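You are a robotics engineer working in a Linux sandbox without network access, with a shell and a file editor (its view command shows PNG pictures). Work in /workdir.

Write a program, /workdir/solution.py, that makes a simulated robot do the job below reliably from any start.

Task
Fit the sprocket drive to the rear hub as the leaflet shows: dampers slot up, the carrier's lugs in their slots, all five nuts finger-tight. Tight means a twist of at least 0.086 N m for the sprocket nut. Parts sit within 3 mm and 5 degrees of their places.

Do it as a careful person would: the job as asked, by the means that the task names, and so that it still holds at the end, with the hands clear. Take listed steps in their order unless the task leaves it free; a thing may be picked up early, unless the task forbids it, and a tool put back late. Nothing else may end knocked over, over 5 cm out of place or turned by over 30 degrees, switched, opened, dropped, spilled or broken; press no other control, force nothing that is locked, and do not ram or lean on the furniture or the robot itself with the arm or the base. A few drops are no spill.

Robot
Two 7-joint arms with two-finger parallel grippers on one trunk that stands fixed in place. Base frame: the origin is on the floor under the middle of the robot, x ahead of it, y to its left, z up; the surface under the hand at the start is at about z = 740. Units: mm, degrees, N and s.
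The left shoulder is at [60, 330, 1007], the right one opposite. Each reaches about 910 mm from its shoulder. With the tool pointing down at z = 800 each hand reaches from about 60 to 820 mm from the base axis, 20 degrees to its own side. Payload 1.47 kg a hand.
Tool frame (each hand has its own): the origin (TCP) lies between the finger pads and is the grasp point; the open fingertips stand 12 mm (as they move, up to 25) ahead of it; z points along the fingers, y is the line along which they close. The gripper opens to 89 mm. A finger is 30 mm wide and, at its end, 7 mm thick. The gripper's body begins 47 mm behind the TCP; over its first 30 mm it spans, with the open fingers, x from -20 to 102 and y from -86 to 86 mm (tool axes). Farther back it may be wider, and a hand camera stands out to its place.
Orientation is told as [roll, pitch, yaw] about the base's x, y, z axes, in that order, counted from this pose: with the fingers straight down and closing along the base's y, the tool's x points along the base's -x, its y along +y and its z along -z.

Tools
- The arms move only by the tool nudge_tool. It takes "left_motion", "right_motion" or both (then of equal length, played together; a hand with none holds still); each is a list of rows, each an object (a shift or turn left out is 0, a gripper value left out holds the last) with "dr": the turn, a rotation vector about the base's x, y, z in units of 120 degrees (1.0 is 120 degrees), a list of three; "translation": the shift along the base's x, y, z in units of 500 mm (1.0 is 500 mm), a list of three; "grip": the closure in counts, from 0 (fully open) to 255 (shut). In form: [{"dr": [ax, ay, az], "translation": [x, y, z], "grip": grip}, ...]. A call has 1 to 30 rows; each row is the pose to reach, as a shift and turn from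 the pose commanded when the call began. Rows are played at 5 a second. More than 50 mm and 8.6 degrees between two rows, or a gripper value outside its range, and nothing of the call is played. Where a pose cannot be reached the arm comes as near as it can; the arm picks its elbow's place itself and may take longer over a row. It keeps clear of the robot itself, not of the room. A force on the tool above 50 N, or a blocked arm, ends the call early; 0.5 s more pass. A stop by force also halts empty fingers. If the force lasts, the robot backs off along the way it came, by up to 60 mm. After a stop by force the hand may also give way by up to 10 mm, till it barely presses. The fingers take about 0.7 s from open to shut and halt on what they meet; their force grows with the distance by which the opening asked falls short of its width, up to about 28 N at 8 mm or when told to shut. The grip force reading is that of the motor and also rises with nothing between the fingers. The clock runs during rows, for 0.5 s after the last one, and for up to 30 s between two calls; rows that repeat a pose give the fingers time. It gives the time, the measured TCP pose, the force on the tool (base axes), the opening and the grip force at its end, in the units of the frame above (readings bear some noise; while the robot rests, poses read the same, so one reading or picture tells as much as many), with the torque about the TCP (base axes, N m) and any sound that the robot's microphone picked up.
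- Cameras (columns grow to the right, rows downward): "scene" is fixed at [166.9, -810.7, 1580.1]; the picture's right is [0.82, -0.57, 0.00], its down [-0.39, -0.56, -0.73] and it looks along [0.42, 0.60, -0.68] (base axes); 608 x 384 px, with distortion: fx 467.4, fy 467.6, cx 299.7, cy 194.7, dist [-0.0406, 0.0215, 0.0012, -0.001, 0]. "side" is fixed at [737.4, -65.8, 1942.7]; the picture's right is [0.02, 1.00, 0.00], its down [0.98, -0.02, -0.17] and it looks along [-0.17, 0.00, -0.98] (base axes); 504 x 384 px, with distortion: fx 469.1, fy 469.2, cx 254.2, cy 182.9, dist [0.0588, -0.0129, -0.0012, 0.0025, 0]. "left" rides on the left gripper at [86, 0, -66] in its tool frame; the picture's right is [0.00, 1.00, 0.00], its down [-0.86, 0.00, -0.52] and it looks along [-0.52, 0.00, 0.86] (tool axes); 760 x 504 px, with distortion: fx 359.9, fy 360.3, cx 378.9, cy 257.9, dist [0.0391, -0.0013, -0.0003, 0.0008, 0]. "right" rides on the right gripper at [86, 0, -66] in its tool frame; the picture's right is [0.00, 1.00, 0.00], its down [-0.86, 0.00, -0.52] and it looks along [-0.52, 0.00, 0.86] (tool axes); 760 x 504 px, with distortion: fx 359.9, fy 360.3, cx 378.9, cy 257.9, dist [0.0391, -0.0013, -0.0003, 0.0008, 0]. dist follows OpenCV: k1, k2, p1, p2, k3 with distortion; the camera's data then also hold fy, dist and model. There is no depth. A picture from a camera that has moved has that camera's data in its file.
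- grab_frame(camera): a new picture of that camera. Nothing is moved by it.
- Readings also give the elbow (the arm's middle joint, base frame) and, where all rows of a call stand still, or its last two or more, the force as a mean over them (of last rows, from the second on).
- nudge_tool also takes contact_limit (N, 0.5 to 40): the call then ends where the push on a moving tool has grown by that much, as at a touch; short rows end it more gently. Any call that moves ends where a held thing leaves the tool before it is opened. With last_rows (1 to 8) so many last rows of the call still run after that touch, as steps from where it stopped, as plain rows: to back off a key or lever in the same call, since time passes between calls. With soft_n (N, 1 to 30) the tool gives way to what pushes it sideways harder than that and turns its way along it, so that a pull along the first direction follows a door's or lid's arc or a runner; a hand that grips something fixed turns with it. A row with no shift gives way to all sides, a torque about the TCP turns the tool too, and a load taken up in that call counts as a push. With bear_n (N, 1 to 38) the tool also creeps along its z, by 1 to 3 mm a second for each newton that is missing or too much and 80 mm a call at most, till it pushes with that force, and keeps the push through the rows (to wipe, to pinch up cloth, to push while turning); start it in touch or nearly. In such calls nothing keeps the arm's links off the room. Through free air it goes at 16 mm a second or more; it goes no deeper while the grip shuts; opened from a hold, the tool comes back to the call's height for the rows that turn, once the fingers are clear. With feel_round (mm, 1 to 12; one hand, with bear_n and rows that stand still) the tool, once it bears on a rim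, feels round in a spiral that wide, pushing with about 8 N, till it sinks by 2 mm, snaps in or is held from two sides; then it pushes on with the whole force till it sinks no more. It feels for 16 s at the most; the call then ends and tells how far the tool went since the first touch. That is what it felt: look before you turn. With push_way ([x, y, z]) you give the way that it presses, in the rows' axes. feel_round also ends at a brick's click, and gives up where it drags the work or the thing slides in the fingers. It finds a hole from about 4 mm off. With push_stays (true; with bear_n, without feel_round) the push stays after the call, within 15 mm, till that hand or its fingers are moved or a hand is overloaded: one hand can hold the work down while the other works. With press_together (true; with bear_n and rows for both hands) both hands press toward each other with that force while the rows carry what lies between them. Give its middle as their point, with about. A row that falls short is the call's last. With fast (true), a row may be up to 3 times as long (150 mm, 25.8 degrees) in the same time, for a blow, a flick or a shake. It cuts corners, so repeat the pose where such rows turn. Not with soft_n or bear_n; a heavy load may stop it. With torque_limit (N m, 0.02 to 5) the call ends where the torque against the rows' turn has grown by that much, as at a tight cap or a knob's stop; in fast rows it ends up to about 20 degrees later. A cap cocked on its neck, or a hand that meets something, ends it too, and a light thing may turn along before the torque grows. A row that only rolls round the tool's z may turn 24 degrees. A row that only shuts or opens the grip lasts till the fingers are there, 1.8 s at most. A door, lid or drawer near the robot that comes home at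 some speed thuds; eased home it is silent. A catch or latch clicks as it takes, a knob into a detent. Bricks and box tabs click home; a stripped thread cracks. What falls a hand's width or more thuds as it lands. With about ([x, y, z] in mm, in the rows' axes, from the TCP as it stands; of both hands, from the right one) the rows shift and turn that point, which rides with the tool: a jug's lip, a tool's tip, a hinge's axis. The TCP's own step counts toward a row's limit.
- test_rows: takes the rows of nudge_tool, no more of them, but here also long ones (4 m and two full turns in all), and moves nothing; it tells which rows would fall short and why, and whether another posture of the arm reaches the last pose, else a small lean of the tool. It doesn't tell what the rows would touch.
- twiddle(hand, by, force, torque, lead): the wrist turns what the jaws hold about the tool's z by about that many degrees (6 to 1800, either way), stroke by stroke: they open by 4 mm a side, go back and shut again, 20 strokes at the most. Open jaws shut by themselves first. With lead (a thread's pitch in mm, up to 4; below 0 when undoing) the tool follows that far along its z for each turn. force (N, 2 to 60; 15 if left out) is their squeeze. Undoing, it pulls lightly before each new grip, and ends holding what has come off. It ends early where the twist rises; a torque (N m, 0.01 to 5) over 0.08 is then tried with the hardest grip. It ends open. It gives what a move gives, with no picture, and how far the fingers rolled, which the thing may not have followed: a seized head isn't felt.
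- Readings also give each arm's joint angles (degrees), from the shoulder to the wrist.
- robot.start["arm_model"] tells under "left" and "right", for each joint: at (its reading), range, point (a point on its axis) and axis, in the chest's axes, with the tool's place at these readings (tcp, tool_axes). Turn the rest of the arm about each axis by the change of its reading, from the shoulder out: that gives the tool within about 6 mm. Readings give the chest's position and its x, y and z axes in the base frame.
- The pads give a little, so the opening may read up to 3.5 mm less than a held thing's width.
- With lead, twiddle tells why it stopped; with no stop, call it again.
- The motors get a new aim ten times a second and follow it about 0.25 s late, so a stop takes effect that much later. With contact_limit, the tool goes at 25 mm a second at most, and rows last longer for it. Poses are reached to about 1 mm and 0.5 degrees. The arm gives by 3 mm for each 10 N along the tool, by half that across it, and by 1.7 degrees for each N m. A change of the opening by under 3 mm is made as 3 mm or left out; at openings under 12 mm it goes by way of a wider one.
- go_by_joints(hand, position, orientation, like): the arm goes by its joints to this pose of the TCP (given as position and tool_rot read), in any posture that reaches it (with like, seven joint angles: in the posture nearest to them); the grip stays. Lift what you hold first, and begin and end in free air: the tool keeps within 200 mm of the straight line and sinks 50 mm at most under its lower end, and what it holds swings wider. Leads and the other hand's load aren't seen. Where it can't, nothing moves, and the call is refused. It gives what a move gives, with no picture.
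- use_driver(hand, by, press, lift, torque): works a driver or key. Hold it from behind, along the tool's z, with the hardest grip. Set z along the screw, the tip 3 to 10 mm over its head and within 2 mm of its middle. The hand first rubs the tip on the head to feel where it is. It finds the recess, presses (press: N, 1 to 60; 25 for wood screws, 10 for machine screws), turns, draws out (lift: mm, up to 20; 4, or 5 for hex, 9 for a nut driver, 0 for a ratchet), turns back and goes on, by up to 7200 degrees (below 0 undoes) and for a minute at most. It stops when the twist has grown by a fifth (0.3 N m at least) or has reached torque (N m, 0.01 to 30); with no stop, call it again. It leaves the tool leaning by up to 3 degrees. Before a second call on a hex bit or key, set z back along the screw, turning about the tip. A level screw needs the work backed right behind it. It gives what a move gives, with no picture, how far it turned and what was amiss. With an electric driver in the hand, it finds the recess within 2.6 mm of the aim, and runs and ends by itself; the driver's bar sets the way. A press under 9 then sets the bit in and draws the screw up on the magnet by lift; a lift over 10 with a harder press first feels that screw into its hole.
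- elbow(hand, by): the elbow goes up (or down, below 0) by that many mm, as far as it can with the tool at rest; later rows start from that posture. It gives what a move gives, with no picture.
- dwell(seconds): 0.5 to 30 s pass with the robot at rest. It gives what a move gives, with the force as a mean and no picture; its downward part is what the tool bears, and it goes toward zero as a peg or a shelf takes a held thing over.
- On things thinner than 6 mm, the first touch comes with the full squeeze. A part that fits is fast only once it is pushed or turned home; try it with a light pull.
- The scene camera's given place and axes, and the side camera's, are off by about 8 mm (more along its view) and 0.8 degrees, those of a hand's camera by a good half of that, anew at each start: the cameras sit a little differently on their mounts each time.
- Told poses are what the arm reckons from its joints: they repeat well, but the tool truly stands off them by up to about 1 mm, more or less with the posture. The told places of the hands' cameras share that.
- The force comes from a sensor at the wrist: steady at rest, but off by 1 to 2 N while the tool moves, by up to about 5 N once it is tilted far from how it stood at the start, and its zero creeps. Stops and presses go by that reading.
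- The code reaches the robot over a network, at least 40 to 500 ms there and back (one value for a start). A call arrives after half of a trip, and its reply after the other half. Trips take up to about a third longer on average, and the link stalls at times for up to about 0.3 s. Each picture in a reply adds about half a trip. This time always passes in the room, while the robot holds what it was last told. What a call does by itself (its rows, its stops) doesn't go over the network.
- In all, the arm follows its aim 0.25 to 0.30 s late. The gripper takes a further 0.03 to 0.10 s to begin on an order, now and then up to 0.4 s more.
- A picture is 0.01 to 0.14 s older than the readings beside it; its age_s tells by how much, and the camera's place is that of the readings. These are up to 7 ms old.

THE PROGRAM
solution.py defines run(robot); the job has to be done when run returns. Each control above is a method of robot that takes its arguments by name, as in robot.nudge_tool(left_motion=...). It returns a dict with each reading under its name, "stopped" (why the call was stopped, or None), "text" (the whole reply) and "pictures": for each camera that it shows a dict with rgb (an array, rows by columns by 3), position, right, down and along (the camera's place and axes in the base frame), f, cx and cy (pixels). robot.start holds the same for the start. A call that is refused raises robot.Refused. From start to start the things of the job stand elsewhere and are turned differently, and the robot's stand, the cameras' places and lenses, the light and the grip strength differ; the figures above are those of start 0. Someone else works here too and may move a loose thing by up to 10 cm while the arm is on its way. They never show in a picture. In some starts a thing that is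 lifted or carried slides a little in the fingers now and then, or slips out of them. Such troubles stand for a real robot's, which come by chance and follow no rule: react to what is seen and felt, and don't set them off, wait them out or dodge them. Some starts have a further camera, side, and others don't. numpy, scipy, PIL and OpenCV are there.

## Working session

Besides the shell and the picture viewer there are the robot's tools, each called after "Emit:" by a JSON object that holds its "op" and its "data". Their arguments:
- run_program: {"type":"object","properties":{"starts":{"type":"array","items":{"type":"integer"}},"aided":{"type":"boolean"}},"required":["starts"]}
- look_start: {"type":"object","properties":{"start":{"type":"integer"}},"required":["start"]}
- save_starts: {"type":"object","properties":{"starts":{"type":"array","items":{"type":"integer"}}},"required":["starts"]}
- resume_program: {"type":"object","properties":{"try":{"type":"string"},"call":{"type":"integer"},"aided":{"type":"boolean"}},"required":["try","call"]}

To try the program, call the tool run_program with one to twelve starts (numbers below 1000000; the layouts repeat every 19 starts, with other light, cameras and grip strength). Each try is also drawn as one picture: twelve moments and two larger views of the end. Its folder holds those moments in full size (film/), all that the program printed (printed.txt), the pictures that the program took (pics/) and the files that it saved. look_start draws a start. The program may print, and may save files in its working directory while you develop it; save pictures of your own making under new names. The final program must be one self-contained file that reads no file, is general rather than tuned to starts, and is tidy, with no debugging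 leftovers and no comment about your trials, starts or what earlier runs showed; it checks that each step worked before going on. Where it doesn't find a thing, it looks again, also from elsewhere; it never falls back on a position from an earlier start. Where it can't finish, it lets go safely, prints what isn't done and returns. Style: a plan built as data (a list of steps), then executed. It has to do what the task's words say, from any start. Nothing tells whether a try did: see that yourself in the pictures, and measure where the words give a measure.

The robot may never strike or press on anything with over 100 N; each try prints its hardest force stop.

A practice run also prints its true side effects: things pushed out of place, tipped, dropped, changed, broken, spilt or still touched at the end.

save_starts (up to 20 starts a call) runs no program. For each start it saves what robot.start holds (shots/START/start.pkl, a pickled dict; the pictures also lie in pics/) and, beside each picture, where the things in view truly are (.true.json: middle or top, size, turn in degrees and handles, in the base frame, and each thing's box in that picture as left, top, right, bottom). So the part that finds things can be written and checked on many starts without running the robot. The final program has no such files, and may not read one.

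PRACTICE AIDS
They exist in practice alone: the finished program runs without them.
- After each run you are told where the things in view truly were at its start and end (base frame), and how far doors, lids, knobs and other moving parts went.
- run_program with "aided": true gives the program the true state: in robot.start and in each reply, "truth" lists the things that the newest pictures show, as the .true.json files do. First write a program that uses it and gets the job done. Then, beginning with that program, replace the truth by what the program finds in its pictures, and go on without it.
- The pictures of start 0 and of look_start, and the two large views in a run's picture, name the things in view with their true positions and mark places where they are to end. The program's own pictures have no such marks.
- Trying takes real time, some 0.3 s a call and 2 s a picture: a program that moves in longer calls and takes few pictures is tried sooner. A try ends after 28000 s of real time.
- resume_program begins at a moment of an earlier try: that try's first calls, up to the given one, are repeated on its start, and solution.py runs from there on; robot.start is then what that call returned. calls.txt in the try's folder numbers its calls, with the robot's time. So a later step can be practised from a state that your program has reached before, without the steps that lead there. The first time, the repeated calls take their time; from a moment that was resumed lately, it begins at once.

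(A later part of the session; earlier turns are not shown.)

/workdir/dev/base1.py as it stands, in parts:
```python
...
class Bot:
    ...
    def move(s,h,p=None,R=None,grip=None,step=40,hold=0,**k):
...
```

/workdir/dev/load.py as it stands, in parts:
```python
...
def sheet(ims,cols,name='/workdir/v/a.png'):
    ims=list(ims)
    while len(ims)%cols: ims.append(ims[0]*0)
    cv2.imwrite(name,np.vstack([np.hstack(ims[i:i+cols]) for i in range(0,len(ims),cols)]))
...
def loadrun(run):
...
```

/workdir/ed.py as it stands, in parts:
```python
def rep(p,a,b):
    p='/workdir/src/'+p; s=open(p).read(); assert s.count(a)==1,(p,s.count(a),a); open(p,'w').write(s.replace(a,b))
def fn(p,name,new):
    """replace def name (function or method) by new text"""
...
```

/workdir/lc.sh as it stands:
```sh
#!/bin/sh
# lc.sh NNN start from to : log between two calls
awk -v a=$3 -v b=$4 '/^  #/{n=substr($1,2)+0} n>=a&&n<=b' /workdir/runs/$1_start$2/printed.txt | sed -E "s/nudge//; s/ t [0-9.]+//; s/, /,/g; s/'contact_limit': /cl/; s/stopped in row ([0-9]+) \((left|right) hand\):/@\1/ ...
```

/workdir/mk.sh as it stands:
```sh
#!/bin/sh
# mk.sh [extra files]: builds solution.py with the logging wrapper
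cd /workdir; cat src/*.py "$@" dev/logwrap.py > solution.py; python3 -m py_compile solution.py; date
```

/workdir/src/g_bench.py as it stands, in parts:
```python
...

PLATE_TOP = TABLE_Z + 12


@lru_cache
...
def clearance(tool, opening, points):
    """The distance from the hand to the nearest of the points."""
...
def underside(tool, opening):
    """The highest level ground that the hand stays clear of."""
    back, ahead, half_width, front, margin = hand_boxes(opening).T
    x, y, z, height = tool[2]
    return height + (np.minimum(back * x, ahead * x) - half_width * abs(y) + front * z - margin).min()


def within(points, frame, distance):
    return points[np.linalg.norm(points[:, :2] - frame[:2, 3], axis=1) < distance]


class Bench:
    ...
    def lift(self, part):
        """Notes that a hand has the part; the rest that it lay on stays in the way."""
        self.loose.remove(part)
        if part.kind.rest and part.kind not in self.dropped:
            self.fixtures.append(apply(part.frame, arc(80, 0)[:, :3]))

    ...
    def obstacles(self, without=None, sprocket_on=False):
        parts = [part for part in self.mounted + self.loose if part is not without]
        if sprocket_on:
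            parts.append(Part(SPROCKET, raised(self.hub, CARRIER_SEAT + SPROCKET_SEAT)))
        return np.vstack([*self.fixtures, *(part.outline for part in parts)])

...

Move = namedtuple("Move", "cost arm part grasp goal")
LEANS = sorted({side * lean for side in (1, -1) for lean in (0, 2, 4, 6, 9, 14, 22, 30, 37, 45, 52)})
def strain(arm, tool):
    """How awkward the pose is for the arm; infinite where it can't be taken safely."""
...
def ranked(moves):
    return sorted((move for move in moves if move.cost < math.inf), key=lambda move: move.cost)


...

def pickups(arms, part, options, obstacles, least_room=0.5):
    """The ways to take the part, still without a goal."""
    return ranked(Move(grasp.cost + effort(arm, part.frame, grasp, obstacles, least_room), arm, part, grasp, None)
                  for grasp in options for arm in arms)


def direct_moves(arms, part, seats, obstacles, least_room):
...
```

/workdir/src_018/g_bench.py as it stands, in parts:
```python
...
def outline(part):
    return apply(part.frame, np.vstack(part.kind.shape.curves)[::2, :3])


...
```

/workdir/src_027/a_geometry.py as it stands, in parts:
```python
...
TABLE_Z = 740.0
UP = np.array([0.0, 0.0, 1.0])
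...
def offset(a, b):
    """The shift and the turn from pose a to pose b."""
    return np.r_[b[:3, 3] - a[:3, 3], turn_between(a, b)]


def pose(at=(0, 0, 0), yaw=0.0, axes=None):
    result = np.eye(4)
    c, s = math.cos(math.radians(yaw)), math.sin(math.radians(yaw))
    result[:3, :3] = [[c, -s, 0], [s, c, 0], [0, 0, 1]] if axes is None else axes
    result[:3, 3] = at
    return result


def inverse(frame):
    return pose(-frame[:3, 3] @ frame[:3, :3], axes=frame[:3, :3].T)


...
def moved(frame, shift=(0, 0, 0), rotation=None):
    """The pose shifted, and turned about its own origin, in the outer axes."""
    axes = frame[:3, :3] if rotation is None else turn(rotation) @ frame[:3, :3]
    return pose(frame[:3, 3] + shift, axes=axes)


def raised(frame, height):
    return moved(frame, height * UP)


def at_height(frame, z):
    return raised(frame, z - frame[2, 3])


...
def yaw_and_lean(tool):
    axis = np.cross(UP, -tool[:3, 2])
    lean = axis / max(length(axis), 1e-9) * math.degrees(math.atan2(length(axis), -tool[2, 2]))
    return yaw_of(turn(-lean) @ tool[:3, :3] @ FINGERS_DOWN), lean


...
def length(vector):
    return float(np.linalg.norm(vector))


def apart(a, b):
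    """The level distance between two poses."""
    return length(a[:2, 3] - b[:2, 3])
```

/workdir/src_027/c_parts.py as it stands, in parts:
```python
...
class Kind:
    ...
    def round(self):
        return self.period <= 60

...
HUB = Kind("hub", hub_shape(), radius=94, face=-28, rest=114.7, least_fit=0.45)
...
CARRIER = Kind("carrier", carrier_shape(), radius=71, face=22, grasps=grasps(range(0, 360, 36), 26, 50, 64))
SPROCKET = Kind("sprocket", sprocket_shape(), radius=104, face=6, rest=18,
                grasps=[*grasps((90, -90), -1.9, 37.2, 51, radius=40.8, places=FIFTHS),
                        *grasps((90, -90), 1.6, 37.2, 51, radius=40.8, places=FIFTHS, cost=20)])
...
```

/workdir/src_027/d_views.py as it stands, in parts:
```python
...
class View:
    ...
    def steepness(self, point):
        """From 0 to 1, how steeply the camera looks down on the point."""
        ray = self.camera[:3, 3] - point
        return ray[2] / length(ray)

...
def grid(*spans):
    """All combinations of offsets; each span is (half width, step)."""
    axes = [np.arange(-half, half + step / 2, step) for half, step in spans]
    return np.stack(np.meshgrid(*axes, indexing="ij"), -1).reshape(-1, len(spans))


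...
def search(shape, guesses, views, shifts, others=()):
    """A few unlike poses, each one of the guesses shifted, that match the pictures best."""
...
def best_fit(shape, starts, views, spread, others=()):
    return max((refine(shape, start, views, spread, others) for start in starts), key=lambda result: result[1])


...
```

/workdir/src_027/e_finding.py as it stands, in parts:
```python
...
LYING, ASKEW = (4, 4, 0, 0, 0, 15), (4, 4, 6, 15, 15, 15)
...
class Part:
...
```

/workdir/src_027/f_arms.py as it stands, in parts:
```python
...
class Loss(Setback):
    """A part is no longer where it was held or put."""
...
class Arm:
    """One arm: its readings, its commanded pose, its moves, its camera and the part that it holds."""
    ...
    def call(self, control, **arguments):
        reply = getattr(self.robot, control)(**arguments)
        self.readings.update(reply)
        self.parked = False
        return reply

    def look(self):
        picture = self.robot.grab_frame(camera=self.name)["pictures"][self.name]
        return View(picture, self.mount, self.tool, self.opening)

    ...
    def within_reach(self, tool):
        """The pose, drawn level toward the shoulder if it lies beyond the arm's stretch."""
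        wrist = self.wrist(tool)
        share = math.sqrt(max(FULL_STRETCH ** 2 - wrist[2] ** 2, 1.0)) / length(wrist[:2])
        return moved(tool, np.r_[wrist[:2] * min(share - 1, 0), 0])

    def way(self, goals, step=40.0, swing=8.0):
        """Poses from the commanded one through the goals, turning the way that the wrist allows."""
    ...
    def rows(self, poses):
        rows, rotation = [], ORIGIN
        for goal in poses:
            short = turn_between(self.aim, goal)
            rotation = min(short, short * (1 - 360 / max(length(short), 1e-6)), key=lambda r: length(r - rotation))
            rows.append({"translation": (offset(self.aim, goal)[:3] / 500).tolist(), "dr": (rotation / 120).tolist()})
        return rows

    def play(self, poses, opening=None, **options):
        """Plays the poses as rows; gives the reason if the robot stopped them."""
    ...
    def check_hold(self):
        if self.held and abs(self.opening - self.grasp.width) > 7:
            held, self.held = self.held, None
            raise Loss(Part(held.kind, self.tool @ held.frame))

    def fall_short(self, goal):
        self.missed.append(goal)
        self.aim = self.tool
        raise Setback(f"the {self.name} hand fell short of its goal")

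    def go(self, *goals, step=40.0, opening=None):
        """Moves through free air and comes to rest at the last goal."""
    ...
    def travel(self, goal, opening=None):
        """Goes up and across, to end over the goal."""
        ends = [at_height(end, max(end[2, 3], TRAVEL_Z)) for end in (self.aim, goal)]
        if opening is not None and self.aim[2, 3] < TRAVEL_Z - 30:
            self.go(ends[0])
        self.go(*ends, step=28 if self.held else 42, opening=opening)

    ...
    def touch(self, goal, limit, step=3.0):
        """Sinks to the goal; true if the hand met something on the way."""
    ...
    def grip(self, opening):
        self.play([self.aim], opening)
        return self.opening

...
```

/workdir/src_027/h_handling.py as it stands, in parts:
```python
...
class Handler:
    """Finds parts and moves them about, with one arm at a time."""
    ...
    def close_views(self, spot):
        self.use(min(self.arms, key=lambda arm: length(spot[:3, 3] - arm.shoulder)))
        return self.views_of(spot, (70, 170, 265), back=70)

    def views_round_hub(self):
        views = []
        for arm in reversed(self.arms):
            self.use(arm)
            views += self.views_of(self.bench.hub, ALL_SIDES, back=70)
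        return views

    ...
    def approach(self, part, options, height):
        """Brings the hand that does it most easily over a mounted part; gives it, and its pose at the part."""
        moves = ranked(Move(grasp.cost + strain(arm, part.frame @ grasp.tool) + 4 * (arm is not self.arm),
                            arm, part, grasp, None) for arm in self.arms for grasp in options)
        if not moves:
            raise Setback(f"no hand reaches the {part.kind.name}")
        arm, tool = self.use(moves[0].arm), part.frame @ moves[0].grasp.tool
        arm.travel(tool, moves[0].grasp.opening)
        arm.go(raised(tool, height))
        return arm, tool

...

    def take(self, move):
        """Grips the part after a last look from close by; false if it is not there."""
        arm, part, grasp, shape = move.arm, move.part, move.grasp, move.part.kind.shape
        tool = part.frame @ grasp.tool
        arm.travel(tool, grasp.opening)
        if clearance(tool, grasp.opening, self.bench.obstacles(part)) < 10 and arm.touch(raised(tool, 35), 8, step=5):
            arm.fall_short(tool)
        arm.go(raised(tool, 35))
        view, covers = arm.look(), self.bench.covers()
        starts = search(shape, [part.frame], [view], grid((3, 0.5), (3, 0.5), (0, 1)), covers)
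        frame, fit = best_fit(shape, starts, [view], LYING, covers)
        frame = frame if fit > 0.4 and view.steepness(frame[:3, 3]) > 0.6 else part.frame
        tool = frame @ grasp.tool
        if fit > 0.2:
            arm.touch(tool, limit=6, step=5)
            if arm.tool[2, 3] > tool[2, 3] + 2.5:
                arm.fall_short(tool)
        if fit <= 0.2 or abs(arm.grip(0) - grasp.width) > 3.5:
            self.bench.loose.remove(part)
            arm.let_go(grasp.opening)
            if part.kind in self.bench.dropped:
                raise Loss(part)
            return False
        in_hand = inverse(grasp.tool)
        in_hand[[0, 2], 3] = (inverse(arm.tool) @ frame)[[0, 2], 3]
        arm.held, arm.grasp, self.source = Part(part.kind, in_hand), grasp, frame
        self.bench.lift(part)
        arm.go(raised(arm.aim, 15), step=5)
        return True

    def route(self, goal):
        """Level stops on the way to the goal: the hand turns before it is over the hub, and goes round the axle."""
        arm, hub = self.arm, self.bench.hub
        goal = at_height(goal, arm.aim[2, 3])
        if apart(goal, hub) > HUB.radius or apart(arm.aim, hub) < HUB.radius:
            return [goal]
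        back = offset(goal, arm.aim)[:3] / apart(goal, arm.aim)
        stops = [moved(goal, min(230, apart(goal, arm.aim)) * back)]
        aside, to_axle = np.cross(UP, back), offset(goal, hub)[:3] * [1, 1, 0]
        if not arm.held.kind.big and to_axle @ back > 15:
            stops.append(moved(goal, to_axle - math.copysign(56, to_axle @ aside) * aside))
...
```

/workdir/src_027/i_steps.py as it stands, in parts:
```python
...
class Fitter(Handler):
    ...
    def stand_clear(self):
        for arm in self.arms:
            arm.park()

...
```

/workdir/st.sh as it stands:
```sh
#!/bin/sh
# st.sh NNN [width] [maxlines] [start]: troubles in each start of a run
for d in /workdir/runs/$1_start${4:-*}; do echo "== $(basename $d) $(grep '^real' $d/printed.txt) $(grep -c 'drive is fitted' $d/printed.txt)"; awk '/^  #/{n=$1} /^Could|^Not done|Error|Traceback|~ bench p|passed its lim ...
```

```bash
cd /workdir && cat > e.py <<'E'
from ed import *
rep('g_bench.py','PLATE_TOP = TABLE_Z + 12\n','PLATE_TOP = TABLE_Z + 12\nRUN_IN = 35.0       # the hand goes this far along its fingers to a grasp, which gets it under an overhang\n')
fn('g_bench.py','effort','''
def effort(arm, frame, grasp, obstacles, least_room=2.0, run_in=0.0):
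    """The strain of grasping at that pose, and more the nearer the hand comes to anything on its way down."""
    tool = frame @ grasp.tool
    cost, room = strain(arm, tool), 30.0
    if cost == math.inf or underside(tool, grasp.width) < TABLE_Z - 0.1:
        return math.inf
    lean = length(yaw_and_lean(tool)[1])
    near, before = within(obstacles, tool, 160 + 3 * lean), tool @ pose(-run_in * UP)
    for stop in itertools.chain([tool], (raised(before, lift) for lift in range(0, 121, 12 if lean > 8 else 40))):
        room = min(room, clearance(arm.within_reach(stop), grasp.opening, near))
        if room < least_room:
            return math.inf
    return cost + 60 / room + lean / 4
''')
fn('g_bench.py','pickups','''
def pickups(arms, part, options, obstacles, least_room=0.5):
    """The ways to take the part, still without a goal."""
    return ranked(Move(grasp.cost + effort(arm, part.frame, grasp, obstacles, least_room, RUN_IN), arm, part, grasp)
                  for grasp in options for arm in arms)
''')
rep('g_bench.py','Move = namedtuple("Move", "cost arm part grasp goal")','Move = namedtuple("Move", "cost arm part grasp goal", defaults=[None])')
rep('h_handling.py','''        moves = ranked(Move(grasp.cost + strain(arm, part.frame @ grasp.tool) + 4 * (arm is not self.arm),
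                            arm, part, grasp, None) for arm in self.arms for grasp in options)
''','''        moves = ranked(Move(grasp.cost + strain(arm, part.frame @ grasp.tool) + 4 * (arm is not self.arm),
                            arm, part, grasp) for arm in self.arms for grasp in options)
''')
fn('h_handling.py','take','''
    def take(self, move):
        """Grips the part after a last look from close by; false if it is not there."""
        arm, part, grasp, shape = move.arm, move.part, move.grasp, move.part.kind.shape
        tool = part.frame @ grasp.tool
        before = tool @ pose(-RUN_IN * UP)
        arm.travel(before, grasp.opening)
        if clearance(tool, grasp.opening, self.bench.obstacles(part)) < 10 and arm.touch(before, 8, step=5):
            arm.fall_short(tool)
        arm.go(before)
        view, covers = arm.look(), self.bench.covers()
        starts = search(shape, [part.frame], [view], grid((3, 0.5), (3, 0.5), (0, 1)), covers)
        frame, fit = best_fit(shape, starts, [view], LYING, covers)
        frame = frame if fit > 0.4 and view.steepness(frame[:3, 3]) > 0.6 else part.frame
        tool = frame @ grasp.tool
        if fit > 0.2:
            arm.touch(tool, limit=6, step=5)
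            if arm.tool[2, 3] > tool[2, 3] + 2.5:
                arm.go(before, step=10)
                arm.fall_short(tool)
        if fit <= 0.2 or abs(arm.grip(0) - grasp.width) > 3.5:
            self.bench.loose.remove(part)
            arm.grip(grasp.opening)
            arm.go(before, step=10)
            if part.kind in self.bench.dropped:
                raise Loss(part)
            return False
        in_hand = inverse(grasp.tool)
        in_hand[[0, 2], 3] = (inverse(arm.tool) @ frame)[[0, 2], 3]
        arm.held, arm.grasp, self.source = Part(part.kind, in_hand), grasp, frame
        self.bench.lift(part)
        arm.go(at_height(self.way_out(part, before), arm.aim[2, 3] + 15), step=5)
        return True

    def way_out(self, part, before):
        """Where the hand can rise with the part that it has gripped: clear of all that stands out from the hub."""
        hub = self.bench.hub
        if part.outline[:, 2].max() > hub[2, 3] + HUB.face:
            return self.arm.aim
        overlap = SPROCKET.radius - np.linalg.norm(part.outline[:, :2] - hub[:2, 3], axis=1).min()
        return moved(before, max(overlap, 0) * offset(hub, part.frame)[:3] / apart(hub, part.frame))
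''')
E
python3 e.py; ./mk.sh dev/_state.py
```

```text
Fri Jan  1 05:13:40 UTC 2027
```

Emit:
{"op": "resume_program", "data": {"try": "027_start136", "call": 522}}

```text
start 136: the program ran to its end; ended at 1799 s after 53 calls; force stops 0; side effects: none; picture: runs/029_start136/film.png
truly, at the start (base frame, mm): rubber damper middle [638.0, 282.0, 751.0], turned 86.0 degrees; rubber damper middle [728.0, 397.0, 751.0], turned 125.0 degrees; rubber damper middle [463.0, 214.0, 751.0], turned 46.0 degrees; rubber damper middle [563.0, 290.0, 751.0], turned -180.0 degrees; rubber damper middle [490.0, 90.0, 751.0], turned 17.0 degrees; sprocket carrier middle [658.0, 164.0, 760.0], turned 87.0 degrees; rear sprocket middle [647.0, -313.0, 761.0], turned -87.0 degrees; axle collar middle [749.0, -64.0, 748.0], turned -21.0 degrees; sprocket nut middle [457.0, -310.0, 746.0], turned -88.0 degrees; sprocket nut middle [395.0, -21.0, 746.0], turned -116.0 degrees; sprocket nut middle [746.0, -172.0, 746.0], turned -60.0 degrees; sprocket nut middle [409.0, -359.0, 746.0], turned -180.0 degrees; sprocket nut middle [439.0, -169.0, 746.0], turned 92.0 degrees
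truly, at the end (base frame, mm): sprocket carrier middle [600.0, -50.0, 860.0], turned 55.0 degrees; rear sprocket middle [600.0, -50.0, 866.0], turned -89.0 degrees; axle collar middle [430.0, -240.0, 748.0], turned 40.0 degrees; sprocket nut middle [599.0, 5.0, 875.0], turned 81.0 degrees; sprocket nut middle [547.0, -34.0, 875.0], turned -160.0 degrees; sprocket nut middle [568.0, -95.0, 875.0], turned 76.0 degrees; sprocket nut middle [633.0, -94.0, 875.0], turned 116.0 degrees; sprocket nut middle [652.0, -32.0, 875.0], turned 13.0 degrees
```

```bash
cd /workdir && ./st.sh 029 200 10; ./lc.sh 029 136 3 14 | cut -c1-150 | head -20
```

```text
== 029_start136 real 297 sim 1799.1 1
#23 p4 new [(nut,[431,-420,740],0,.78)]
#29 p7 => (nut,[431,-420,740],0,.81)
 #3 pic 0 right
 ~ move right nut [576.0,-169.0,740.0] tilt 0 lean 30 w 19.6 -> [430.0,-420.0,740.0] tilt 0 lean 30 cost 22
 #5 r [578.4,-189.1,985.3] [0.0,-29.9,96.2] F [-0.9,-1.6,-0.5] o 29.9 0.0 j 84 
 #6 r {cl8} [578.7,-189.1,837.3] [0.0,-29.9,96.2] F [-0.8,-1.7,-0.7] o 29.9 0.0 j 81 
 #7 r {cl8} [577.9,-188.8,802.3] [0.0,-29.9,96.2] F [-1.0,-1.5,-0.4] o 29.9 0.0 j 80 
 #8 r [578.2,-188.9,802.8] [0.0,-29.9,96.2] F [-1.1,-1.5,-0.5] o 29.9 0.1 j 80 
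 #9 pic 1 right
 ~ take ['nut'] p1 [576.0,-168.3,740.0] 123.0 d [-0.1,0.5,0.0,-0.0,0.0,-2.9] fit 0.9
 #10 r {cl6} [576.4,-170.7,772.2] [0.1,-29.9,95.8] F [-0.4,-1.7,-0.3] o 29.9 0.1 j 81 
 #11 r [576.5,-170.8,772.6] [0.1,-29.9,95.8] F [-0.3,-1.6,-0.2] o 19.5 27.9 j 81 
 #12 r [578.6,-188.7,787.4] [0.1,-29.9,95.7] F [-0.9,-1.5,-0.7] o 19.5 27.6 j 81 
 #13 r [431.2,-418.2,785.1] [-0.1,-30.1,-120.2] F [-0.7,-1.2,-0.5] o 19.5 27.6 j -24 
 #14 r {cl4} [431.5,-418.0,772.5] [-0.1,-30.1,-119.7] F [-0.7,-1.3,-0.2] o 19.5 27.6 j -23 @10 touch
```

```bash
cd /workdir; cat > dev/inject3.py <<'E'

# dev only: lets the carrier or the sprocket fall near the hub, takes views and ends
_rng=np.random.default_rng(); _n=[0]
_K=CARRIER if _rng.random()<.55 else SPROCKET
_go0=Arm.go
def _go(s,*goals,step=40.,opening=None):
    if _sys._getframe(1).f_code.co_name=='carry' and goals[-1][2,3]>870 and not _n[0] and s.held.kind is _K:
        _n[0]+=1; way=s.way(goals,step); end=way[-1]@s.held.frame
        k0=next(i for i,w in enumerate(way) if apart(w@s.held.frame,end)<_K.radius+105); k=int(_rng.integers(k0,len(way)+1))
        s.play(way[:max(0,k-4)]); s.check_hold(); seg=way[max(0,k-4):k+2]; rows=s.rows(seg); rows[min(2,len(rows)-1)]['grip']=int((89-s.grasp.width-12)/.3515)
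        s.call('nudge_tool',**{s.name+'_motion':rows}); s.aim=s.tool; s.play([s.aim]*3); s.play(s.way([raised(s.aim,20)])); s.grip(0)
        print('  ~ bench p INJECT',s.held.kind.name,k,len(way),round(apart(way[min(k,len(way)-1)]@s.held.frame,end))); s.check_hold(); goals=goals[-1:]
    return _go0(s,*goals,step=step,opening=opening)
Arm.go=_go
_lf=Handler.look_for
def _look_for(s,kind):
    if not kind.big or not _n[0]: return _lf(s,kind)
    s.close_views(s.bench.dropped[kind]); s.views_round_hub(); s.stand_clear(); raise KeyboardInterrupt
Handler.look_for=_look_for
_run3=run
def run(robot):
    try: _run3(robot)
    except KeyboardInterrupt: pass
E
./mk.sh dev/inject3.py
```

```text
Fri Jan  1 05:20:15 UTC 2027
```

Emit:
{"op": "run_program", "data": {"starts": [152,153,154,155,156,157,158,159,160,161,162,163], "aided": true}}

```text
start 152: the program ran to its end; ended at 935 s after 459 calls; force stops 0; side effects: none; picture: runs/030_start152/film.png
truly, at the start (base frame, mm): rubber damper middle [447.0, 242.0, 751.0], turned 113.0 degrees; rubber damper middle [451.0, 151.0, 751.0], turned -92.0 degrees; rubber damper middle [655.0, 258.0, 751.0], turned -179.0 degrees; rubber damper middle [551.0, 337.0, 751.0], turned -41.0 degrees; rubber damper middle [541.0, 259.0, 751.0], turned -76.0 degrees; sprocket carrier middle [625.0, 77.0, 760.0], turned -126.0 degrees; rear sprocket middle [608.0, -431.0, 761.0], turned -90.0 degrees; axle collar middle [722.0, -159.0, 748.0], turned -2.0 degrees; sprocket nut middle [703.0, -283.0, 746.0], turned -107.0 degrees; sprocket nut middle [631.0, -292.0, 746.0], turned 172.0 degrees; sprocket nut middle [673.0, -568.0, 746.0], turned 71.0 degrees; sprocket nut middle [417.0, -267.0, 746.0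], turned 62.0 degrees; sprocket nut middle [578.0, -296.0, 746.0], turned 179.0 degrees
truly, at the end (base frame, mm): rubber damper middle [600.0, -198.0, 844.0], turned -90.0 degrees; rubber damper middle [572.0, -112.0, 844.0], turned 126.0 degrees; rubber damper middle [646.0, -164.0, 844.0], turned -18.0 degrees; rubber damper middle [555.0, -165.0, 844.0], turned -162.0 degrees; sprocket carrier middle [600.0, -150.0, 860.0], turned -162.0 degrees; rear sprocket middle [590.0, -161.0, 883.0], turned -96.0 degrees; axle collar middle [429.0, -31.0, 748.0], turned 58.0 degrees; sprocket nut middle [460.0, 30.0, 746.0], turned -120.0 degrees; sprocket nut middle [430.0, -451.0, 746.0], turned -90.0 degrees; sprocket nut middle [673.0, -568.0, 746.0], turned 71.0 degrees; sprocket nut middle [417.0, -267.0, 746.0], turned 62.0 degrees; sprocket nut middle [430.0, -360.0, 746.0], turned -59.0 degrees; sprocket rest middle [608.0, -432.0, 749.0], turned -90.0 degrees

start 153: the program ran to its end; ended at 500 s after 286 calls; force stops 0; side effects: none; picture: runs/030_start153/film.png
truly, at the start (base frame, mm): rubber damper middle [372.0, 270.0, 751.0], turned 20.0 degrees; rubber damper middle [652.0, 566.0, 751.0], turned 37.0 degrees; rubber damper middle [353.0, 398.0, 751.0], turned -124.0 degrees; rubber damper middle [461.0, 504.0, 751.0], turned 16.0 degrees; rubber damper middle [746.0, 445.0, 751.0], turned -143.0 degrees; sprocket carrier middle [566.0, 303.0, 760.0], turned 131.0 degrees; rear sprocket middle [451.0, -103.0, 761.0], turned -95.0 degrees; axle collar middle [345.0, 542.0, 748.0], turned 107.0 degrees; sprocket nut middle [489.0, -334.0, 746.0], turned 10.0 degrees; sprocket nut middle [316.0, -329.0, 746.0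], turned -22.0 degrees; sprocket nut middle [498.0, -257.0, 746.0], turned 113.0 degrees; sprocket nut middle [312.0, 80.0, 746.0], turned -57.0 degrees; sprocket nut middle [310.0, -104.0, 746.0], turned -93.0 degrees
truly, at the end (base frame, mm): rubber damper middle [528.0, 139.0, 844.0], turned 54.0 degrees; rubber damper middle [500.0, 53.0, 844.0], turned -90.0 degrees; rubber damper middle [455.0, 85.0, 844.0], turned -162.0 degrees; rubber damper middle [546.0, 85.0, 844.0], turned -18.0 degrees; rubber damper middle [473.0, 139.0, 844.0], turned 126.0 degrees; sprocket carrier middle [542.0, 273.0, 760.0], turned 152.0 degrees; rear sprocket middle [451.0, -103.0, 761.0], turned -95.0 degrees; axle collar middle [345.0, 542.0, 748.0], turned 107.0 degrees; sprocket nut middle [489.0, -334.0, 746.0], turned 10.0 degrees; sprocket nut middle [316.0, -329.0, 746.0], turned -22.0 degrees; sprocket nut middle [498.0, -257.0, 746.0], turned 113.0 degrees; sprocket nut middle [312.0, 80.0, 746.0], turned -57.0 degrees; sprocket nut middle [310.0, -104.0, 746.0], turned -93.0 degrees

start 154: the program ran to its end; ended at 612 s after 345 calls; force stops 0; side effects: none; picture: runs/030_start154/film.png
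truly, at the start (base frame, mm): rubber damper middle [518.0, 600.0, 751.0], turned 50.0 degrees; rubber damper middle [436.0, 403.0, 751.0], turned -123.0 degrees; rubber damper middle [560.0, 275.0, 751.0], turned -107.0 degrees; rubber damper middle [394.0, 525.0, 751.0], turned -27.0 degrees; rubber damper middle [312.0, 560.0, 751.0], turned -6.0 degrees; sprocket carrier middle [591.0, 395.0, 760.0], turned 93.0 degrees; rear sprocket middle [556.0, -92.0, 761.0], turned -81.0 degrees; axle collar middle [425.0, 299.0, 748.0], turned -13.0 degrees; sprocket nut middle [392.0, -167.0, 746.0], turned 156.0 degrees; sprocket nut middle [328.0, 155.0, 746.0], turned -79.0 degrees; sprocket nut middle [404.0, -57.0, 746.0], turned 104.0 degrees; sprocket nut middle [319.0, -229.0, 746.0], turned -1.0 degrees; sprocket nut middle [439.0, -310.0, 746.0], turned 98.0 degrees; sprocket rest middle [556.0, -92.0, 749.0], turned -81.0 degrees
truly, at the end (base frame, mm): rubber damper middle [528.0, 188.0, 844.0], turned 55.0 degrees; rubber damper middle [455.0, 135.0, 844.0], turned -162.0 degrees; rubber damper middle [545.0, 136.0, 844.0], turned -18.0 degrees; rubber damper middle [501.0, 102.0, 844.0], turned -90.0 degrees; rubber damper middle [472.0, 188.0, 844.0], turned 126.0 degrees; sprocket carrier middle [500.0, 150.0, 860.0], turned 54.0 degrees; rear sprocket middle [519.0, 18.0, 819.0], turned -103.0 degrees; axle collar middle [505.0, 349.0, 748.0], turned -19.0 degrees; sprocket nut middle [392.0, -167.0, 746.0], turned 156.0 degrees; sprocket nut middle [328.0, 155.0, 746.0], turned -79.0 degrees; sprocket nut middle [404.0, -57.0, 746.0], turned 104.0 degrees; sprocket nut middle [319.0, -229.0, 746.0], turned -1.0 degrees; sprocket nut middle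 [439.0, -310.0, 746.0], turned 98.0 degrees

start 155: the program ran to its end; ended at 849 s after 390 calls; force stops 0; side effects: none; picture: runs/030_start155/film.png
truly, at the start (base frame, mm): rubber damper middle [638.0, 282.0, 751.0], turned 86.0 degrees; rubber damper middle [728.0, 397.0, 751.0], turned 125.0 degrees; rubber damper middle [463.0, 214.0, 751.0], turned 46.0 degrees; rubber damper middle [563.0, 290.0, 751.0], turned -180.0 degrees; rubber damper middle [490.0, 90.0, 751.0], turned 17.0 degrees; sprocket carrier middle [658.0, 164.0, 760.0], turned 87.0 degrees; rear sprocket middle [647.0, -313.0, 761.0], turned -87.0 degrees; axle collar middle [749.0, -64.0, 748.0], turned -21.0 degrees; sprocket nut middle [457.0, -310.0, 746.0], turned -88.0 degrees; sprocket nut middle [395.0, -21.0, 746.0], turned -116.0 degrees; sprocket nut middle [746.0, -172.0, 746.0], turned -60.0 degrees; sprocket nut middle [409.0, -359.0, 746.0], turned -180.0 degrees; sprocket nut middle [439.0, -169.0, 746.0], turned 92.0 degrees
truly, at the end (base frame, mm): rubber damper middle [627.0, -11.0, 844.0], turned 54.0 degrees; rubber damper middle [645.0, -64.0, 844.0], turned -17.0 degrees; rubber damper middle [572.0, -12.0, 844.0], turned 126.0 degrees; rubber damper middle [555.0, -65.0, 844.0], turned -162.0 degrees; rubber damper middle [600.0, -97.0, 844.0], turned -90.0 degrees; sprocket carrier middle [600.0, -50.0, 860.0], turned 54.0 degrees; rear sprocket middle [588.0, -201.0, 809.0], turned -113.0 degrees; axle collar middle [431.0, -240.0, 748.0], turned 39.0 degrees; sprocket nut middle [457.0, -310.0, 746.0], turned -88.0 degrees; sprocket nut middle [395.0, -21.0, 746.0], turned -116.0 degrees; sprocket nut middle [746.0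, -172.0, 746.0], turned -60.0 degrees; sprocket nut middle [409.0, -359.0, 746.0], turned -180.0 degrees; sprocket nut middle [439.0, -169.0, 746.0], turned 92.0 degrees

start 156: the program ran to its end; ended at 582 s after 291 calls; force stops 0; side effects: none; picture: runs/030_start156/film.png
truly, at the start (base frame, mm): rubber damper middle [330.0, 311.0, 751.0], turned -97.0 degrees; rubber damper middle [602.0, 445.0, 751.0], turned -159.0 degrees; rubber damper middle [319.0, 138.0, 751.0], turned -37.0 degrees; rubber damper middle [418.0, 429.0, 751.0], turned 135.0 degrees; rubber damper middle [405.0, 556.0, 751.0], turned 135.0 degrees; sprocket carrier middle [469.0, 278.0, 760.0], turned 79.0 degrees; rear sprocket middle [488.0, -213.0, 761.0], turned -86.0 degrees; axle collar middle [278.0, 23.0, 748.0], turned -149.0 degrees; sprocket nut middle [464.0, -374.0, 746.0], turned -154.0 degrees; sprocket nut middle [318.0, -153.0, 746.0], turned 7.0 degrees; sprocket nut middle [332.0, -349.0, 746.0], turned 78.0 degrees; sprocket nut middle [297.0, -413.0, 746.0], turned 131.0 degrees; sprocket nut middle [358.0, -404.0, 746.0], turned -90.0 degrees
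truly, at the end (base frame, mm): rubber damper middle [405.0, -15.0, 844.0], turned -162.0 degrees; rubber damper middle [422.0, 38.0, 844.0], turned 126.0 degrees; rubber damper middle [478.0, 38.0, 844.0], turned 54.0 degrees; rubber damper middle [495.0, -15.0, 844.0], turned -17.0 degrees; rubber damper middle [451.0, -48.0, 844.0], turned -90.0 degrees; sprocket carrier middle [450.0, 31.0, 895.0], turned 56.0 degrees; rear sprocket middle [488.0, -213.0, 761.0], turned -86.0 degrees; axle collar middle [278.0, 23.0, 748.0], turned -149.0 degrees; sprocket nut middle [464.0, -374.0, 746.0], turned -154.0 degrees; sprocket nut middle [318.0, -153.0, 746.0], turned 7.0 degrees; sprocket nut middle [332.0, -349.0, 746.0], turned 78.0 degrees; sprocket nut middle [297.0, -413.0, 746.0], turned 131.0 degrees; sprocket nut middle [358.0, -404.0, 746.0], turned -90.0 degrees

start 157: the program ran to its end; ended at 538 s after 309 calls; force stops 0; side effects: none; picture: runs/030_start157/film.png
truly, at the start (base frame, mm): rubber damper middle [367.0, 394.0, 751.0], turned 66.0 degrees; rubber damper middle [470.0, 370.0, 751.0], turned -83.0 degrees; rubber damper middle [303.0, 307.0, 751.0], turned 6.0 degrees; rubber damper middle [386.0, 274.0, 751.0], turned 179.0 degrees; rubber damper middle [433.0, 185.0, 751.0], turned 176.0 degrees; sprocket carrier middle [581.0, 192.0, 760.0], turned 11.0 degrees; rear sprocket middle [535.0, -267.0, 761.0], turned -89.0 degrees; axle collar middle [463.0, 108.0, 748.0], turned 54.0 degrees; sprocket nut middle [322.0, 18.0, 746.0], turned -25.0 degrees; sprocket nut middle [310.0, -149.0, 746.0], turned 59.0 degrees; sprocket nut middle [429.0, -251.0, 746.0], turned 76.0 degrees; sprocket nut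 middle [384.0, -262.0, 746.0], turned -174.0 degrees; sprocket nut middle [439.0, -415.0, 746.0], turned 119.0 degrees; sprocket rest middle [535.0, -267.0, 749.0], turned -89.0 degrees
truly, at the end (base frame, mm): rubber damper middle [545.0, -65.0, 844.0], turned -19.0 degrees; rubber damper middle [501.0, -98.0, 844.0], turned -90.0 degrees; rubber damper middle [528.0, -11.0, 844.0], turned 54.0 degrees; rubber damper middle [473.0, -11.0, 844.0], turned 126.0 degrees; rubber damper middle [455.0, -65.0, 844.0], turned -162.0 degrees; sprocket carrier middle [608.0, 113.0, 760.0], turned -3.0 degrees; rear sprocket middle [535.0, -267.0, 761.0], turned -89.0 degrees; axle collar middle [341.0, -209.0, 748.0], turned 55.0 degrees; sprocket nut middle [322.0, 18.0, 746.0], turned -25.0 degrees; sprocket nut middle [310.0, -149.0, 746.0], turned 59.0 degrees; sprocket nut middle [429.0, -251.0, 746.0], turned 76.0 degrees; sprocket nut middle [384.0, -262.0, 746.0], turned -174.0 degrees; sprocket nut middle [439.0, -415.0, 746.0], turned 119.0 degrees

start 158: the program ran to its end; ended at 548 s after 323 calls; force stops 0; side effects: none; picture: runs/030_start158/film.png
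truly, at the start (base frame, mm): rubber damper middle [343.0, 510.0, 751.0], turned 145.0 degrees; rubber damper middle [290.0, 279.0, 751.0], turned 85.0 degrees; rubber damper middle [565.0, 316.0, 751.0], turned 24.0 degrees; rubber damper middle [398.0, 408.0, 751.0], turned 16.0 degrees; rubber damper middle [598.0, 479.0, 751.0], turned 52.0 degrees; sprocket carrier middle [438.0, 269.0, 760.0], turned 5.0 degrees; rear sprocket middle [498.0, -212.0, 761.0], turned -81.0 degrees; axle collar middle [473.0, 407.0, 748.0], turned -51.0 degrees; sprocket nut middle [403.0, -47.0, 746.0], turned -60.0 degrees; sprocket nut middle [290.0, 74.0, 746.0], turned 84.0 degrees; sprocket nut middle [295.0, -159.0, 746.0], turned 80.0 degrees; sprocket nut middle [530.0, -65.0, 746.0], turned 130.0 degrees; sprocket nut middle [263.0, 1.0, 746.0], turned 141.0 degrees
truly, at the end (base frame, mm): rubber damper middle [405.0, 85.0, 844.0], turned -162.0 degrees; rubber damper middle [478.0, 139.0, 844.0], turned 54.0 degrees; rubber damper middle [496.0, 86.0, 844.0], turned -18.0 degrees; rubber damper middle [422.0, 138.0, 844.0], turned 126.0 degrees; rubber damper middle [451.0, 52.0, 844.0], turned -90.0 degrees; sprocket carrier middle [592.0, 326.0, 760.0], turned -25.0 degrees; rear sprocket middle [498.0, -212.0, 761.0], turned -81.0 degrees; axle collar middle [473.0, 407.0, 748.0], turned -51.0 degrees; sprocket nut middle [311.0, -91.0, 746.0], turned -39.0 degrees; sprocket nut middle [282.0, 179.0, 746.0], turned 151.0 degrees; sprocket nut middle [295.0, -159.0, 746.0], turned 80.0 degrees; sprocket nut middle [530.0, -65.0, 746.0], turned 130.0 degrees; sprocket nut middle [263.0, 1.0, 746.0], turned 141.0 degrees

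start 159: the program ran to its end; ended at 584 s after 318 calls; force stops 1, the hardest at 50 N; side effects: none; picture: runs/030_start159/film.png
truly, at the start (base frame, mm): rubber damper middle [438.0, 409.0, 751.0], turned -113.0 degrees; rubber damper middle [455.0, 713.0, 751.0], turned -42.0 degrees; rubber damper middle [383.0, 310.0, 751.0], turned -133.0 degrees; rubber damper middle [511.0, 543.0, 751.0], turned 91.0 degrees; rubber damper middle [635.0, 576.0, 751.0], turned 21.0 degrees; sprocket carrier middle [643.0, 426.0, 760.0], turned -173.0 degrees; rear sprocket middle [581.0, -114.0, 761.0], turned -103.0 degrees; axle collar middle [371.0, 669.0, 748.0], turned 48.0 degrees; sprocket nut middle [415.0, 153.0, 746.0], turned -11.0 degrees; sprocket nut middle [400.0, -147.0, 746.0], turned -128.0 degrees; sprocket nut middle [702.0, 146.0, 746.0], turned 13.0 degrees; sprocket nut middle [380.0, 56.0, 746.0], turned 62.0 degrees; sprocket nut middle [407.0, -286.0, 746.0], turned 88.0 degrees
truly, at the end (base frame, mm): rubber damper middle [505.0, 186.0, 844.0], turned -162.0 degrees; rubber damper middle [550.0, 152.0, 844.0], turned -90.0 degrees; rubber damper middle [578.0, 239.0, 844.0], turned 54.0 degrees; rubber damper middle [522.0, 238.0, 844.0], turned 126.0 degrees; rubber damper middle [596.0, 184.0, 844.0], turned -18.0 degrees; sprocket carrier middle [661.0, 379.0, 760.0], turned -138.0 degrees; rear sprocket middle [581.0, -114.0, 761.0], turned -103.0 degrees; axle collar middle [371.0, 669.0, 748.0], turned 48.0 degrees; sprocket nut middle [371.0, 118.0, 746.0], turned 61.0 degrees; sprocket nut middle [400.0, -147.0, 746.0], turned -128.0 degrees; sprocket nut middle [402.0, -1.0, 746.0], turned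 1.0 degrees; sprocket nut middle [380.0, 56.0, 746.0], turned 62.0 degrees; sprocket nut middle [407.0, -286.0, 746.0], turned 88.0 degrees

start 160: the program ran to its end; ended at 590 s after 317 calls; force stops 0; side effects: none; picture: runs/030_start160/film.png
truly, at the start (base frame, mm): rubber damper middle [342.0, 581.0, 751.0], turned -177.0 degrees; rubber damper middle [349.0, 675.0, 751.0], turned -60.0 degrees; rubber damper middle [284.0, 220.0, 751.0], turned 52.0 degrees; rubber damper middle [618.0, 514.0, 751.0], turned -87.0 degrees; rubber damper middle [257.0, 602.0, 751.0], turned -23.0 degrees; sprocket carrier middle [434.0, 444.0, 760.0], turned -7.0 degrees; rear sprocket middle [499.0, -120.0, 761.0], turned -93.0 degrees; axle collar middle [287.0, 298.0, 748.0], turned 174.0 degrees; sprocket nut middle [282.0, -270.0, 746.0], turned 35.0 degrees; sprocket nut middle [317.0, 86.0, 746.0], turned 121.0 degrees; sprocket nut middle [494.0, 56.0, 746.0], turned 48.0 degrees; sprocket nut middle [589.0, 122.0, 746.0], turned 59.0 degrees; sprocket nut middle [270.0, -75.0, 746.0], turned -157.0 degrees; sprocket rest middle [499.0, -120.0, 749.0], turned -93.0 degrees
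truly, at the end (base frame, mm): rubber damper middle [477.0, 239.0, 844.0], turned 54.0 degrees; rubber damper middle [495.0, 185.0, 844.0], turned -18.0 degrees; rubber damper middle [450.0, 153.0, 844.0], turned -90.0 degrees; rubber damper middle [405.0, 185.0, 844.0], turned -162.0 degrees; rubber damper middle [422.0, 238.0, 844.0], turned 126.0 degrees; sprocket carrier middle [419.0, 425.0, 760.0], turned 4.0 degrees; rear sprocket middle [499.0, -120.0, 761.0], turned -93.0 degrees; axle collar middle [287.0, 298.0, 748.0], turned 174.0 degrees; sprocket nut middle [282.0, -270.0, 746.0], turned 35.0 degrees; sprocket nut middle [317.0, 86.0, 746.0], turned 121.0 degrees; sprocket nut middle [543.0, 20.0, 746.0], turned 44.0 degrees; sprocket nut middle [400.0, 0.0, 746.0], turned 150.0 degrees; sprocket nut middle [270.0, -75.0, 746.0], turned -157.0 degrees

start 161: the program ran to its end; ended at 756 s after 335 calls; force stops 0; side effects: none; picture: runs/030_start161/film.png
truly, at the start (base frame, mm): rubber damper middle [575.0, 403.0, 751.0], turned -137.0 degrees; rubber damper middle [373.0, 235.0, 751.0], turned 152.0 degrees; rubber damper middle [276.0, 106.0, 751.0], turned -140.0 degrees; rubber damper middle [370.0, 345.0, 751.0], turned 102.0 degrees; rubber damper middle [276.0, 400.0, 751.0], turned -101.0 degrees; sprocket carrier middle [519.0, 260.0, 760.0], turned 12.0 degrees; rear sprocket middle [487.0, -311.0, 761.0], turned -93.0 degrees; axle collar middle [266.0, 254.0, 748.0], turned 35.0 degrees; sprocket nut middle [392.0, -169.0, 746.0], turned -161.0 degrees; sprocket nut middle [577.0, -106.0, 746.0], turned -60.0 degrees; sprocket nut middle [313.0, -233.0, 746.0], turned 0.0 degrees; sprocket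 nut middle [357.0, -467.0, 746.0], turned -171.0 degrees; sprocket nut middle [334.0, -304.0, 746.0], turned 81.0 degrees
truly, at the end (base frame, mm): rubber damper middle [450.0, -48.0, 844.0], turned -90.0 degrees; rubber damper middle [422.0, 38.0, 844.0], turned 126.0 degrees; rubber damper middle [405.0, -14.0, 844.0], turned -161.0 degrees; rubber damper middle [478.0, 38.0, 844.0], turned 54.0 degrees; rubber damper middle [496.0, -14.0, 844.0], turned -18.0 degrees; sprocket carrier middle [496.0, 110.0, 805.0], turned -14.0 degrees; rear sprocket middle [487.0, -311.0, 761.0], turned -93.0 degrees; axle collar middle [266.0, 254.0, 748.0], turned 35.0 degrees; sprocket nut middle [310.0, -180.0, 746.0], turned -120.0 degrees; sprocket nut middle [280.0, -120.0, 746.0], turned 44.0 degrees; sprocket nut middle [313.0, -233.0, 746.0], turned 0.0 degrees; sprocket nut middle [357.0, -467.0, 746.0], turned -171.0 degrees; sprocket nut middle [334.0, -304.0, 746.0], turned 81.0 degrees; sprocket rest middle [487.0, -311.0, 749.0], turned -93.0 degrees

start 162: the program ran to its end; ended at 524 s after 313 calls; force stops 0; side effects: none; picture: runs/030_start162/film.png
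truly, at the start (base frame, mm): rubber damper middle [750.0, 491.0, 751.0], turned -88.0 degrees; rubber damper middle [536.0, 575.0, 751.0], turned 98.0 degrees; rubber damper middle [469.0, 312.0, 751.0], turned 1.0 degrees; rubber damper middle [400.0, 429.0, 751.0], turned 49.0 degrees; rubber damper middle [535.0, 469.0, 751.0], turned 39.0 degrees; sprocket carrier middle [609.0, 276.0, 760.0], turned -96.0 degrees; rear sprocket middle [584.0, -241.0, 761.0], turned -87.0 degrees; axle collar middle [373.0, 93.0, 748.0], turned -80.0 degrees; sprocket nut middle [385.0, 9.0, 746.0], turned 69.0 degrees; sprocket nut middle [504.0, -126.0, 746.0], turned -172.0 degrees; sprocket nut middle [356.0, -140.0, 746.0], turned -43.0 degrees; sprocket nut middle [379.0, -296.0, 746.0], turned 93.0 degrees; sprocket nut middle [358.0, -93.0, 746.0], turned -19.0 degrees
truly, at the end (base frame, mm): rubber damper middle [505.0, 35.0, 844.0], turned -161.0 degrees; rubber damper middle [550.0, 2.0, 844.0], turned -89.0 degrees; rubber damper middle [578.0, 88.0, 844.0], turned 54.0 degrees; rubber damper middle [522.0, 88.0, 844.0], turned 126.0 degrees; rubber damper middle [595.0, 35.0, 844.0], turned -18.0 degrees; sprocket carrier middle [615.0, 197.0, 766.0], turned -84.0 degrees; rear sprocket middle [584.0, -241.0, 761.0], turned -87.0 degrees; axle collar middle [373.0, 93.0, 748.0], turned -80.0 degrees; sprocket nut middle [385.0, 9.0, 746.0], turned 69.0 degrees; sprocket nut middle [504.0, -126.0, 746.0], turned -172.0 degrees; sprocket nut middle [356.0, -140.0, 746.0], turned -43.0 degrees; sprocket nut middle [379.0, -296.0, 746.0], turned 93.0 degrees; sprocket nut middle [358.0, -93.0, 746.0], turned -19.0 degrees

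start 163: the program ran to its end; ended at 603 s after 342 calls; force stops 0; side effects: none; picture: runs/030_start163/film.png
truly, at the start (base frame, mm): rubber damper middle [308.0, 314.0, 751.0], turned 45.0 degrees; rubber damper middle [456.0, 511.0, 751.0], turned 93.0 degrees; rubber damper middle [347.0, 206.0, 751.0], turned -159.0 degrees; rubber damper middle [353.0, 455.0, 751.0], turned 68.0 degrees; rubber damper middle [411.0, 680.0, 751.0], turned -44.0 degrees; sprocket carrier middle [517.0, 369.0, 760.0], turned 24.0 degrees; rear sprocket middle [533.0, -138.0, 761.0], turned -89.0 degrees; axle collar middle [666.0, 259.0, 748.0], turned -97.0 degrees; sprocket nut middle [416.0, -36.0, 746.0], turned 107.0 degrees; sprocket nut middle [314.0, 101.0, 746.0], turned -109.0 degrees; sprocket nut middle [443.0, -301.0, 746.0], turned 144.0 degrees; sprocket nut middle [649.0, 32.0, 746.0], turned -158.0 degrees; sprocket nut middle [317.0, -14.0, 746.0], turned 102.0 degrees
truly, at the end (base frame, mm): rubber damper middle [528.0, 188.0, 844.0], turned 55.0 degrees; rubber damper middle [545.0, 135.0, 844.0], turned -18.0 degrees; rubber damper middle [455.0, 135.0, 844.0], turned -162.0 degrees; rubber damper middle [472.0, 188.0, 844.0], turned 126.0 degrees; rubber damper middle [500.0, 103.0, 844.0], turned -90.0 degrees; sprocket carrier middle [500.0, 150.0, 860.0], turned -18.0 degrees; rear sprocket middle [490.0, -24.0, 795.0], turned -30.0 degrees; axle collar middle [666.0, 259.0, 748.0], turned -97.0 degrees; sprocket nut middle [416.0, -36.0, 746.0], turned 107.0 degrees; sprocket nut middle [314.0, 101.0, 746.0], turned -109.0 degrees; sprocket nut middle [443.0, -301.0, 746.0], turned 144.0 degrees; sprocket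 nut middle [649.0, 32.0, 746.0], turned -158.0 degrees; sprocket nut middle [317.0, -14.0, 746.0], turned 102.0 degrees
```

```bash
cd /workdir
grep -h -E "INJECT|passed its limit" runs/030_start*/printed.txt | cut -c1-170; cd dev; cat > a.py <<'E'
from load import *
ims=[]
for s in range(152,164):
    P=loadrun(f'030_start{s}/'); im=P[-10]['rgb'][::-1,::-1,::-1]
    im=cv2.resize(((im/255.)**.7*255).astype(np.uint8),None,fx=.48,fy=.48,interpolation=cv2.INTER_AREA); cv2.putText(im,str(s),(5,20),0,.6,(0,255,255),2); ims.append(im)
sheet(ims,4)
E
python3 a.py
```

```text
  ~ bench p INJECT sprocket 19 19 0
  ~ bench p INJECT carrier 12 17 80
  ~ bench p INJECT sprocket 15 19 54
  ~ bench p INJECT sprocket 17 20 26
  ~ bench p INJECT carrier 17 17 0
  ~ bench p INJECT carrier 9 16 115
  ~ bench p INJECT carrier 29 32 25
  #154 l nudge  t 307.8 [506.3, 184.7, 880.0] [-0.3, -1.1, -161.7] F [-0.1, -0.1, 0.6] M [0.04, 0.02, 0.01] o 17.9 0.0 j 38 stopped in row 1 (left hand): the force on the
  ~ bench p INJECT carrier 11 20 153
  ~ bench p INJECT carrier 14 18 51
  ~ bench p INJECT carrier 12 17 77
  ~ bench p INJECT carrier 11 19 128
  ~ bench p INJECT sprocket 17 22 81
```

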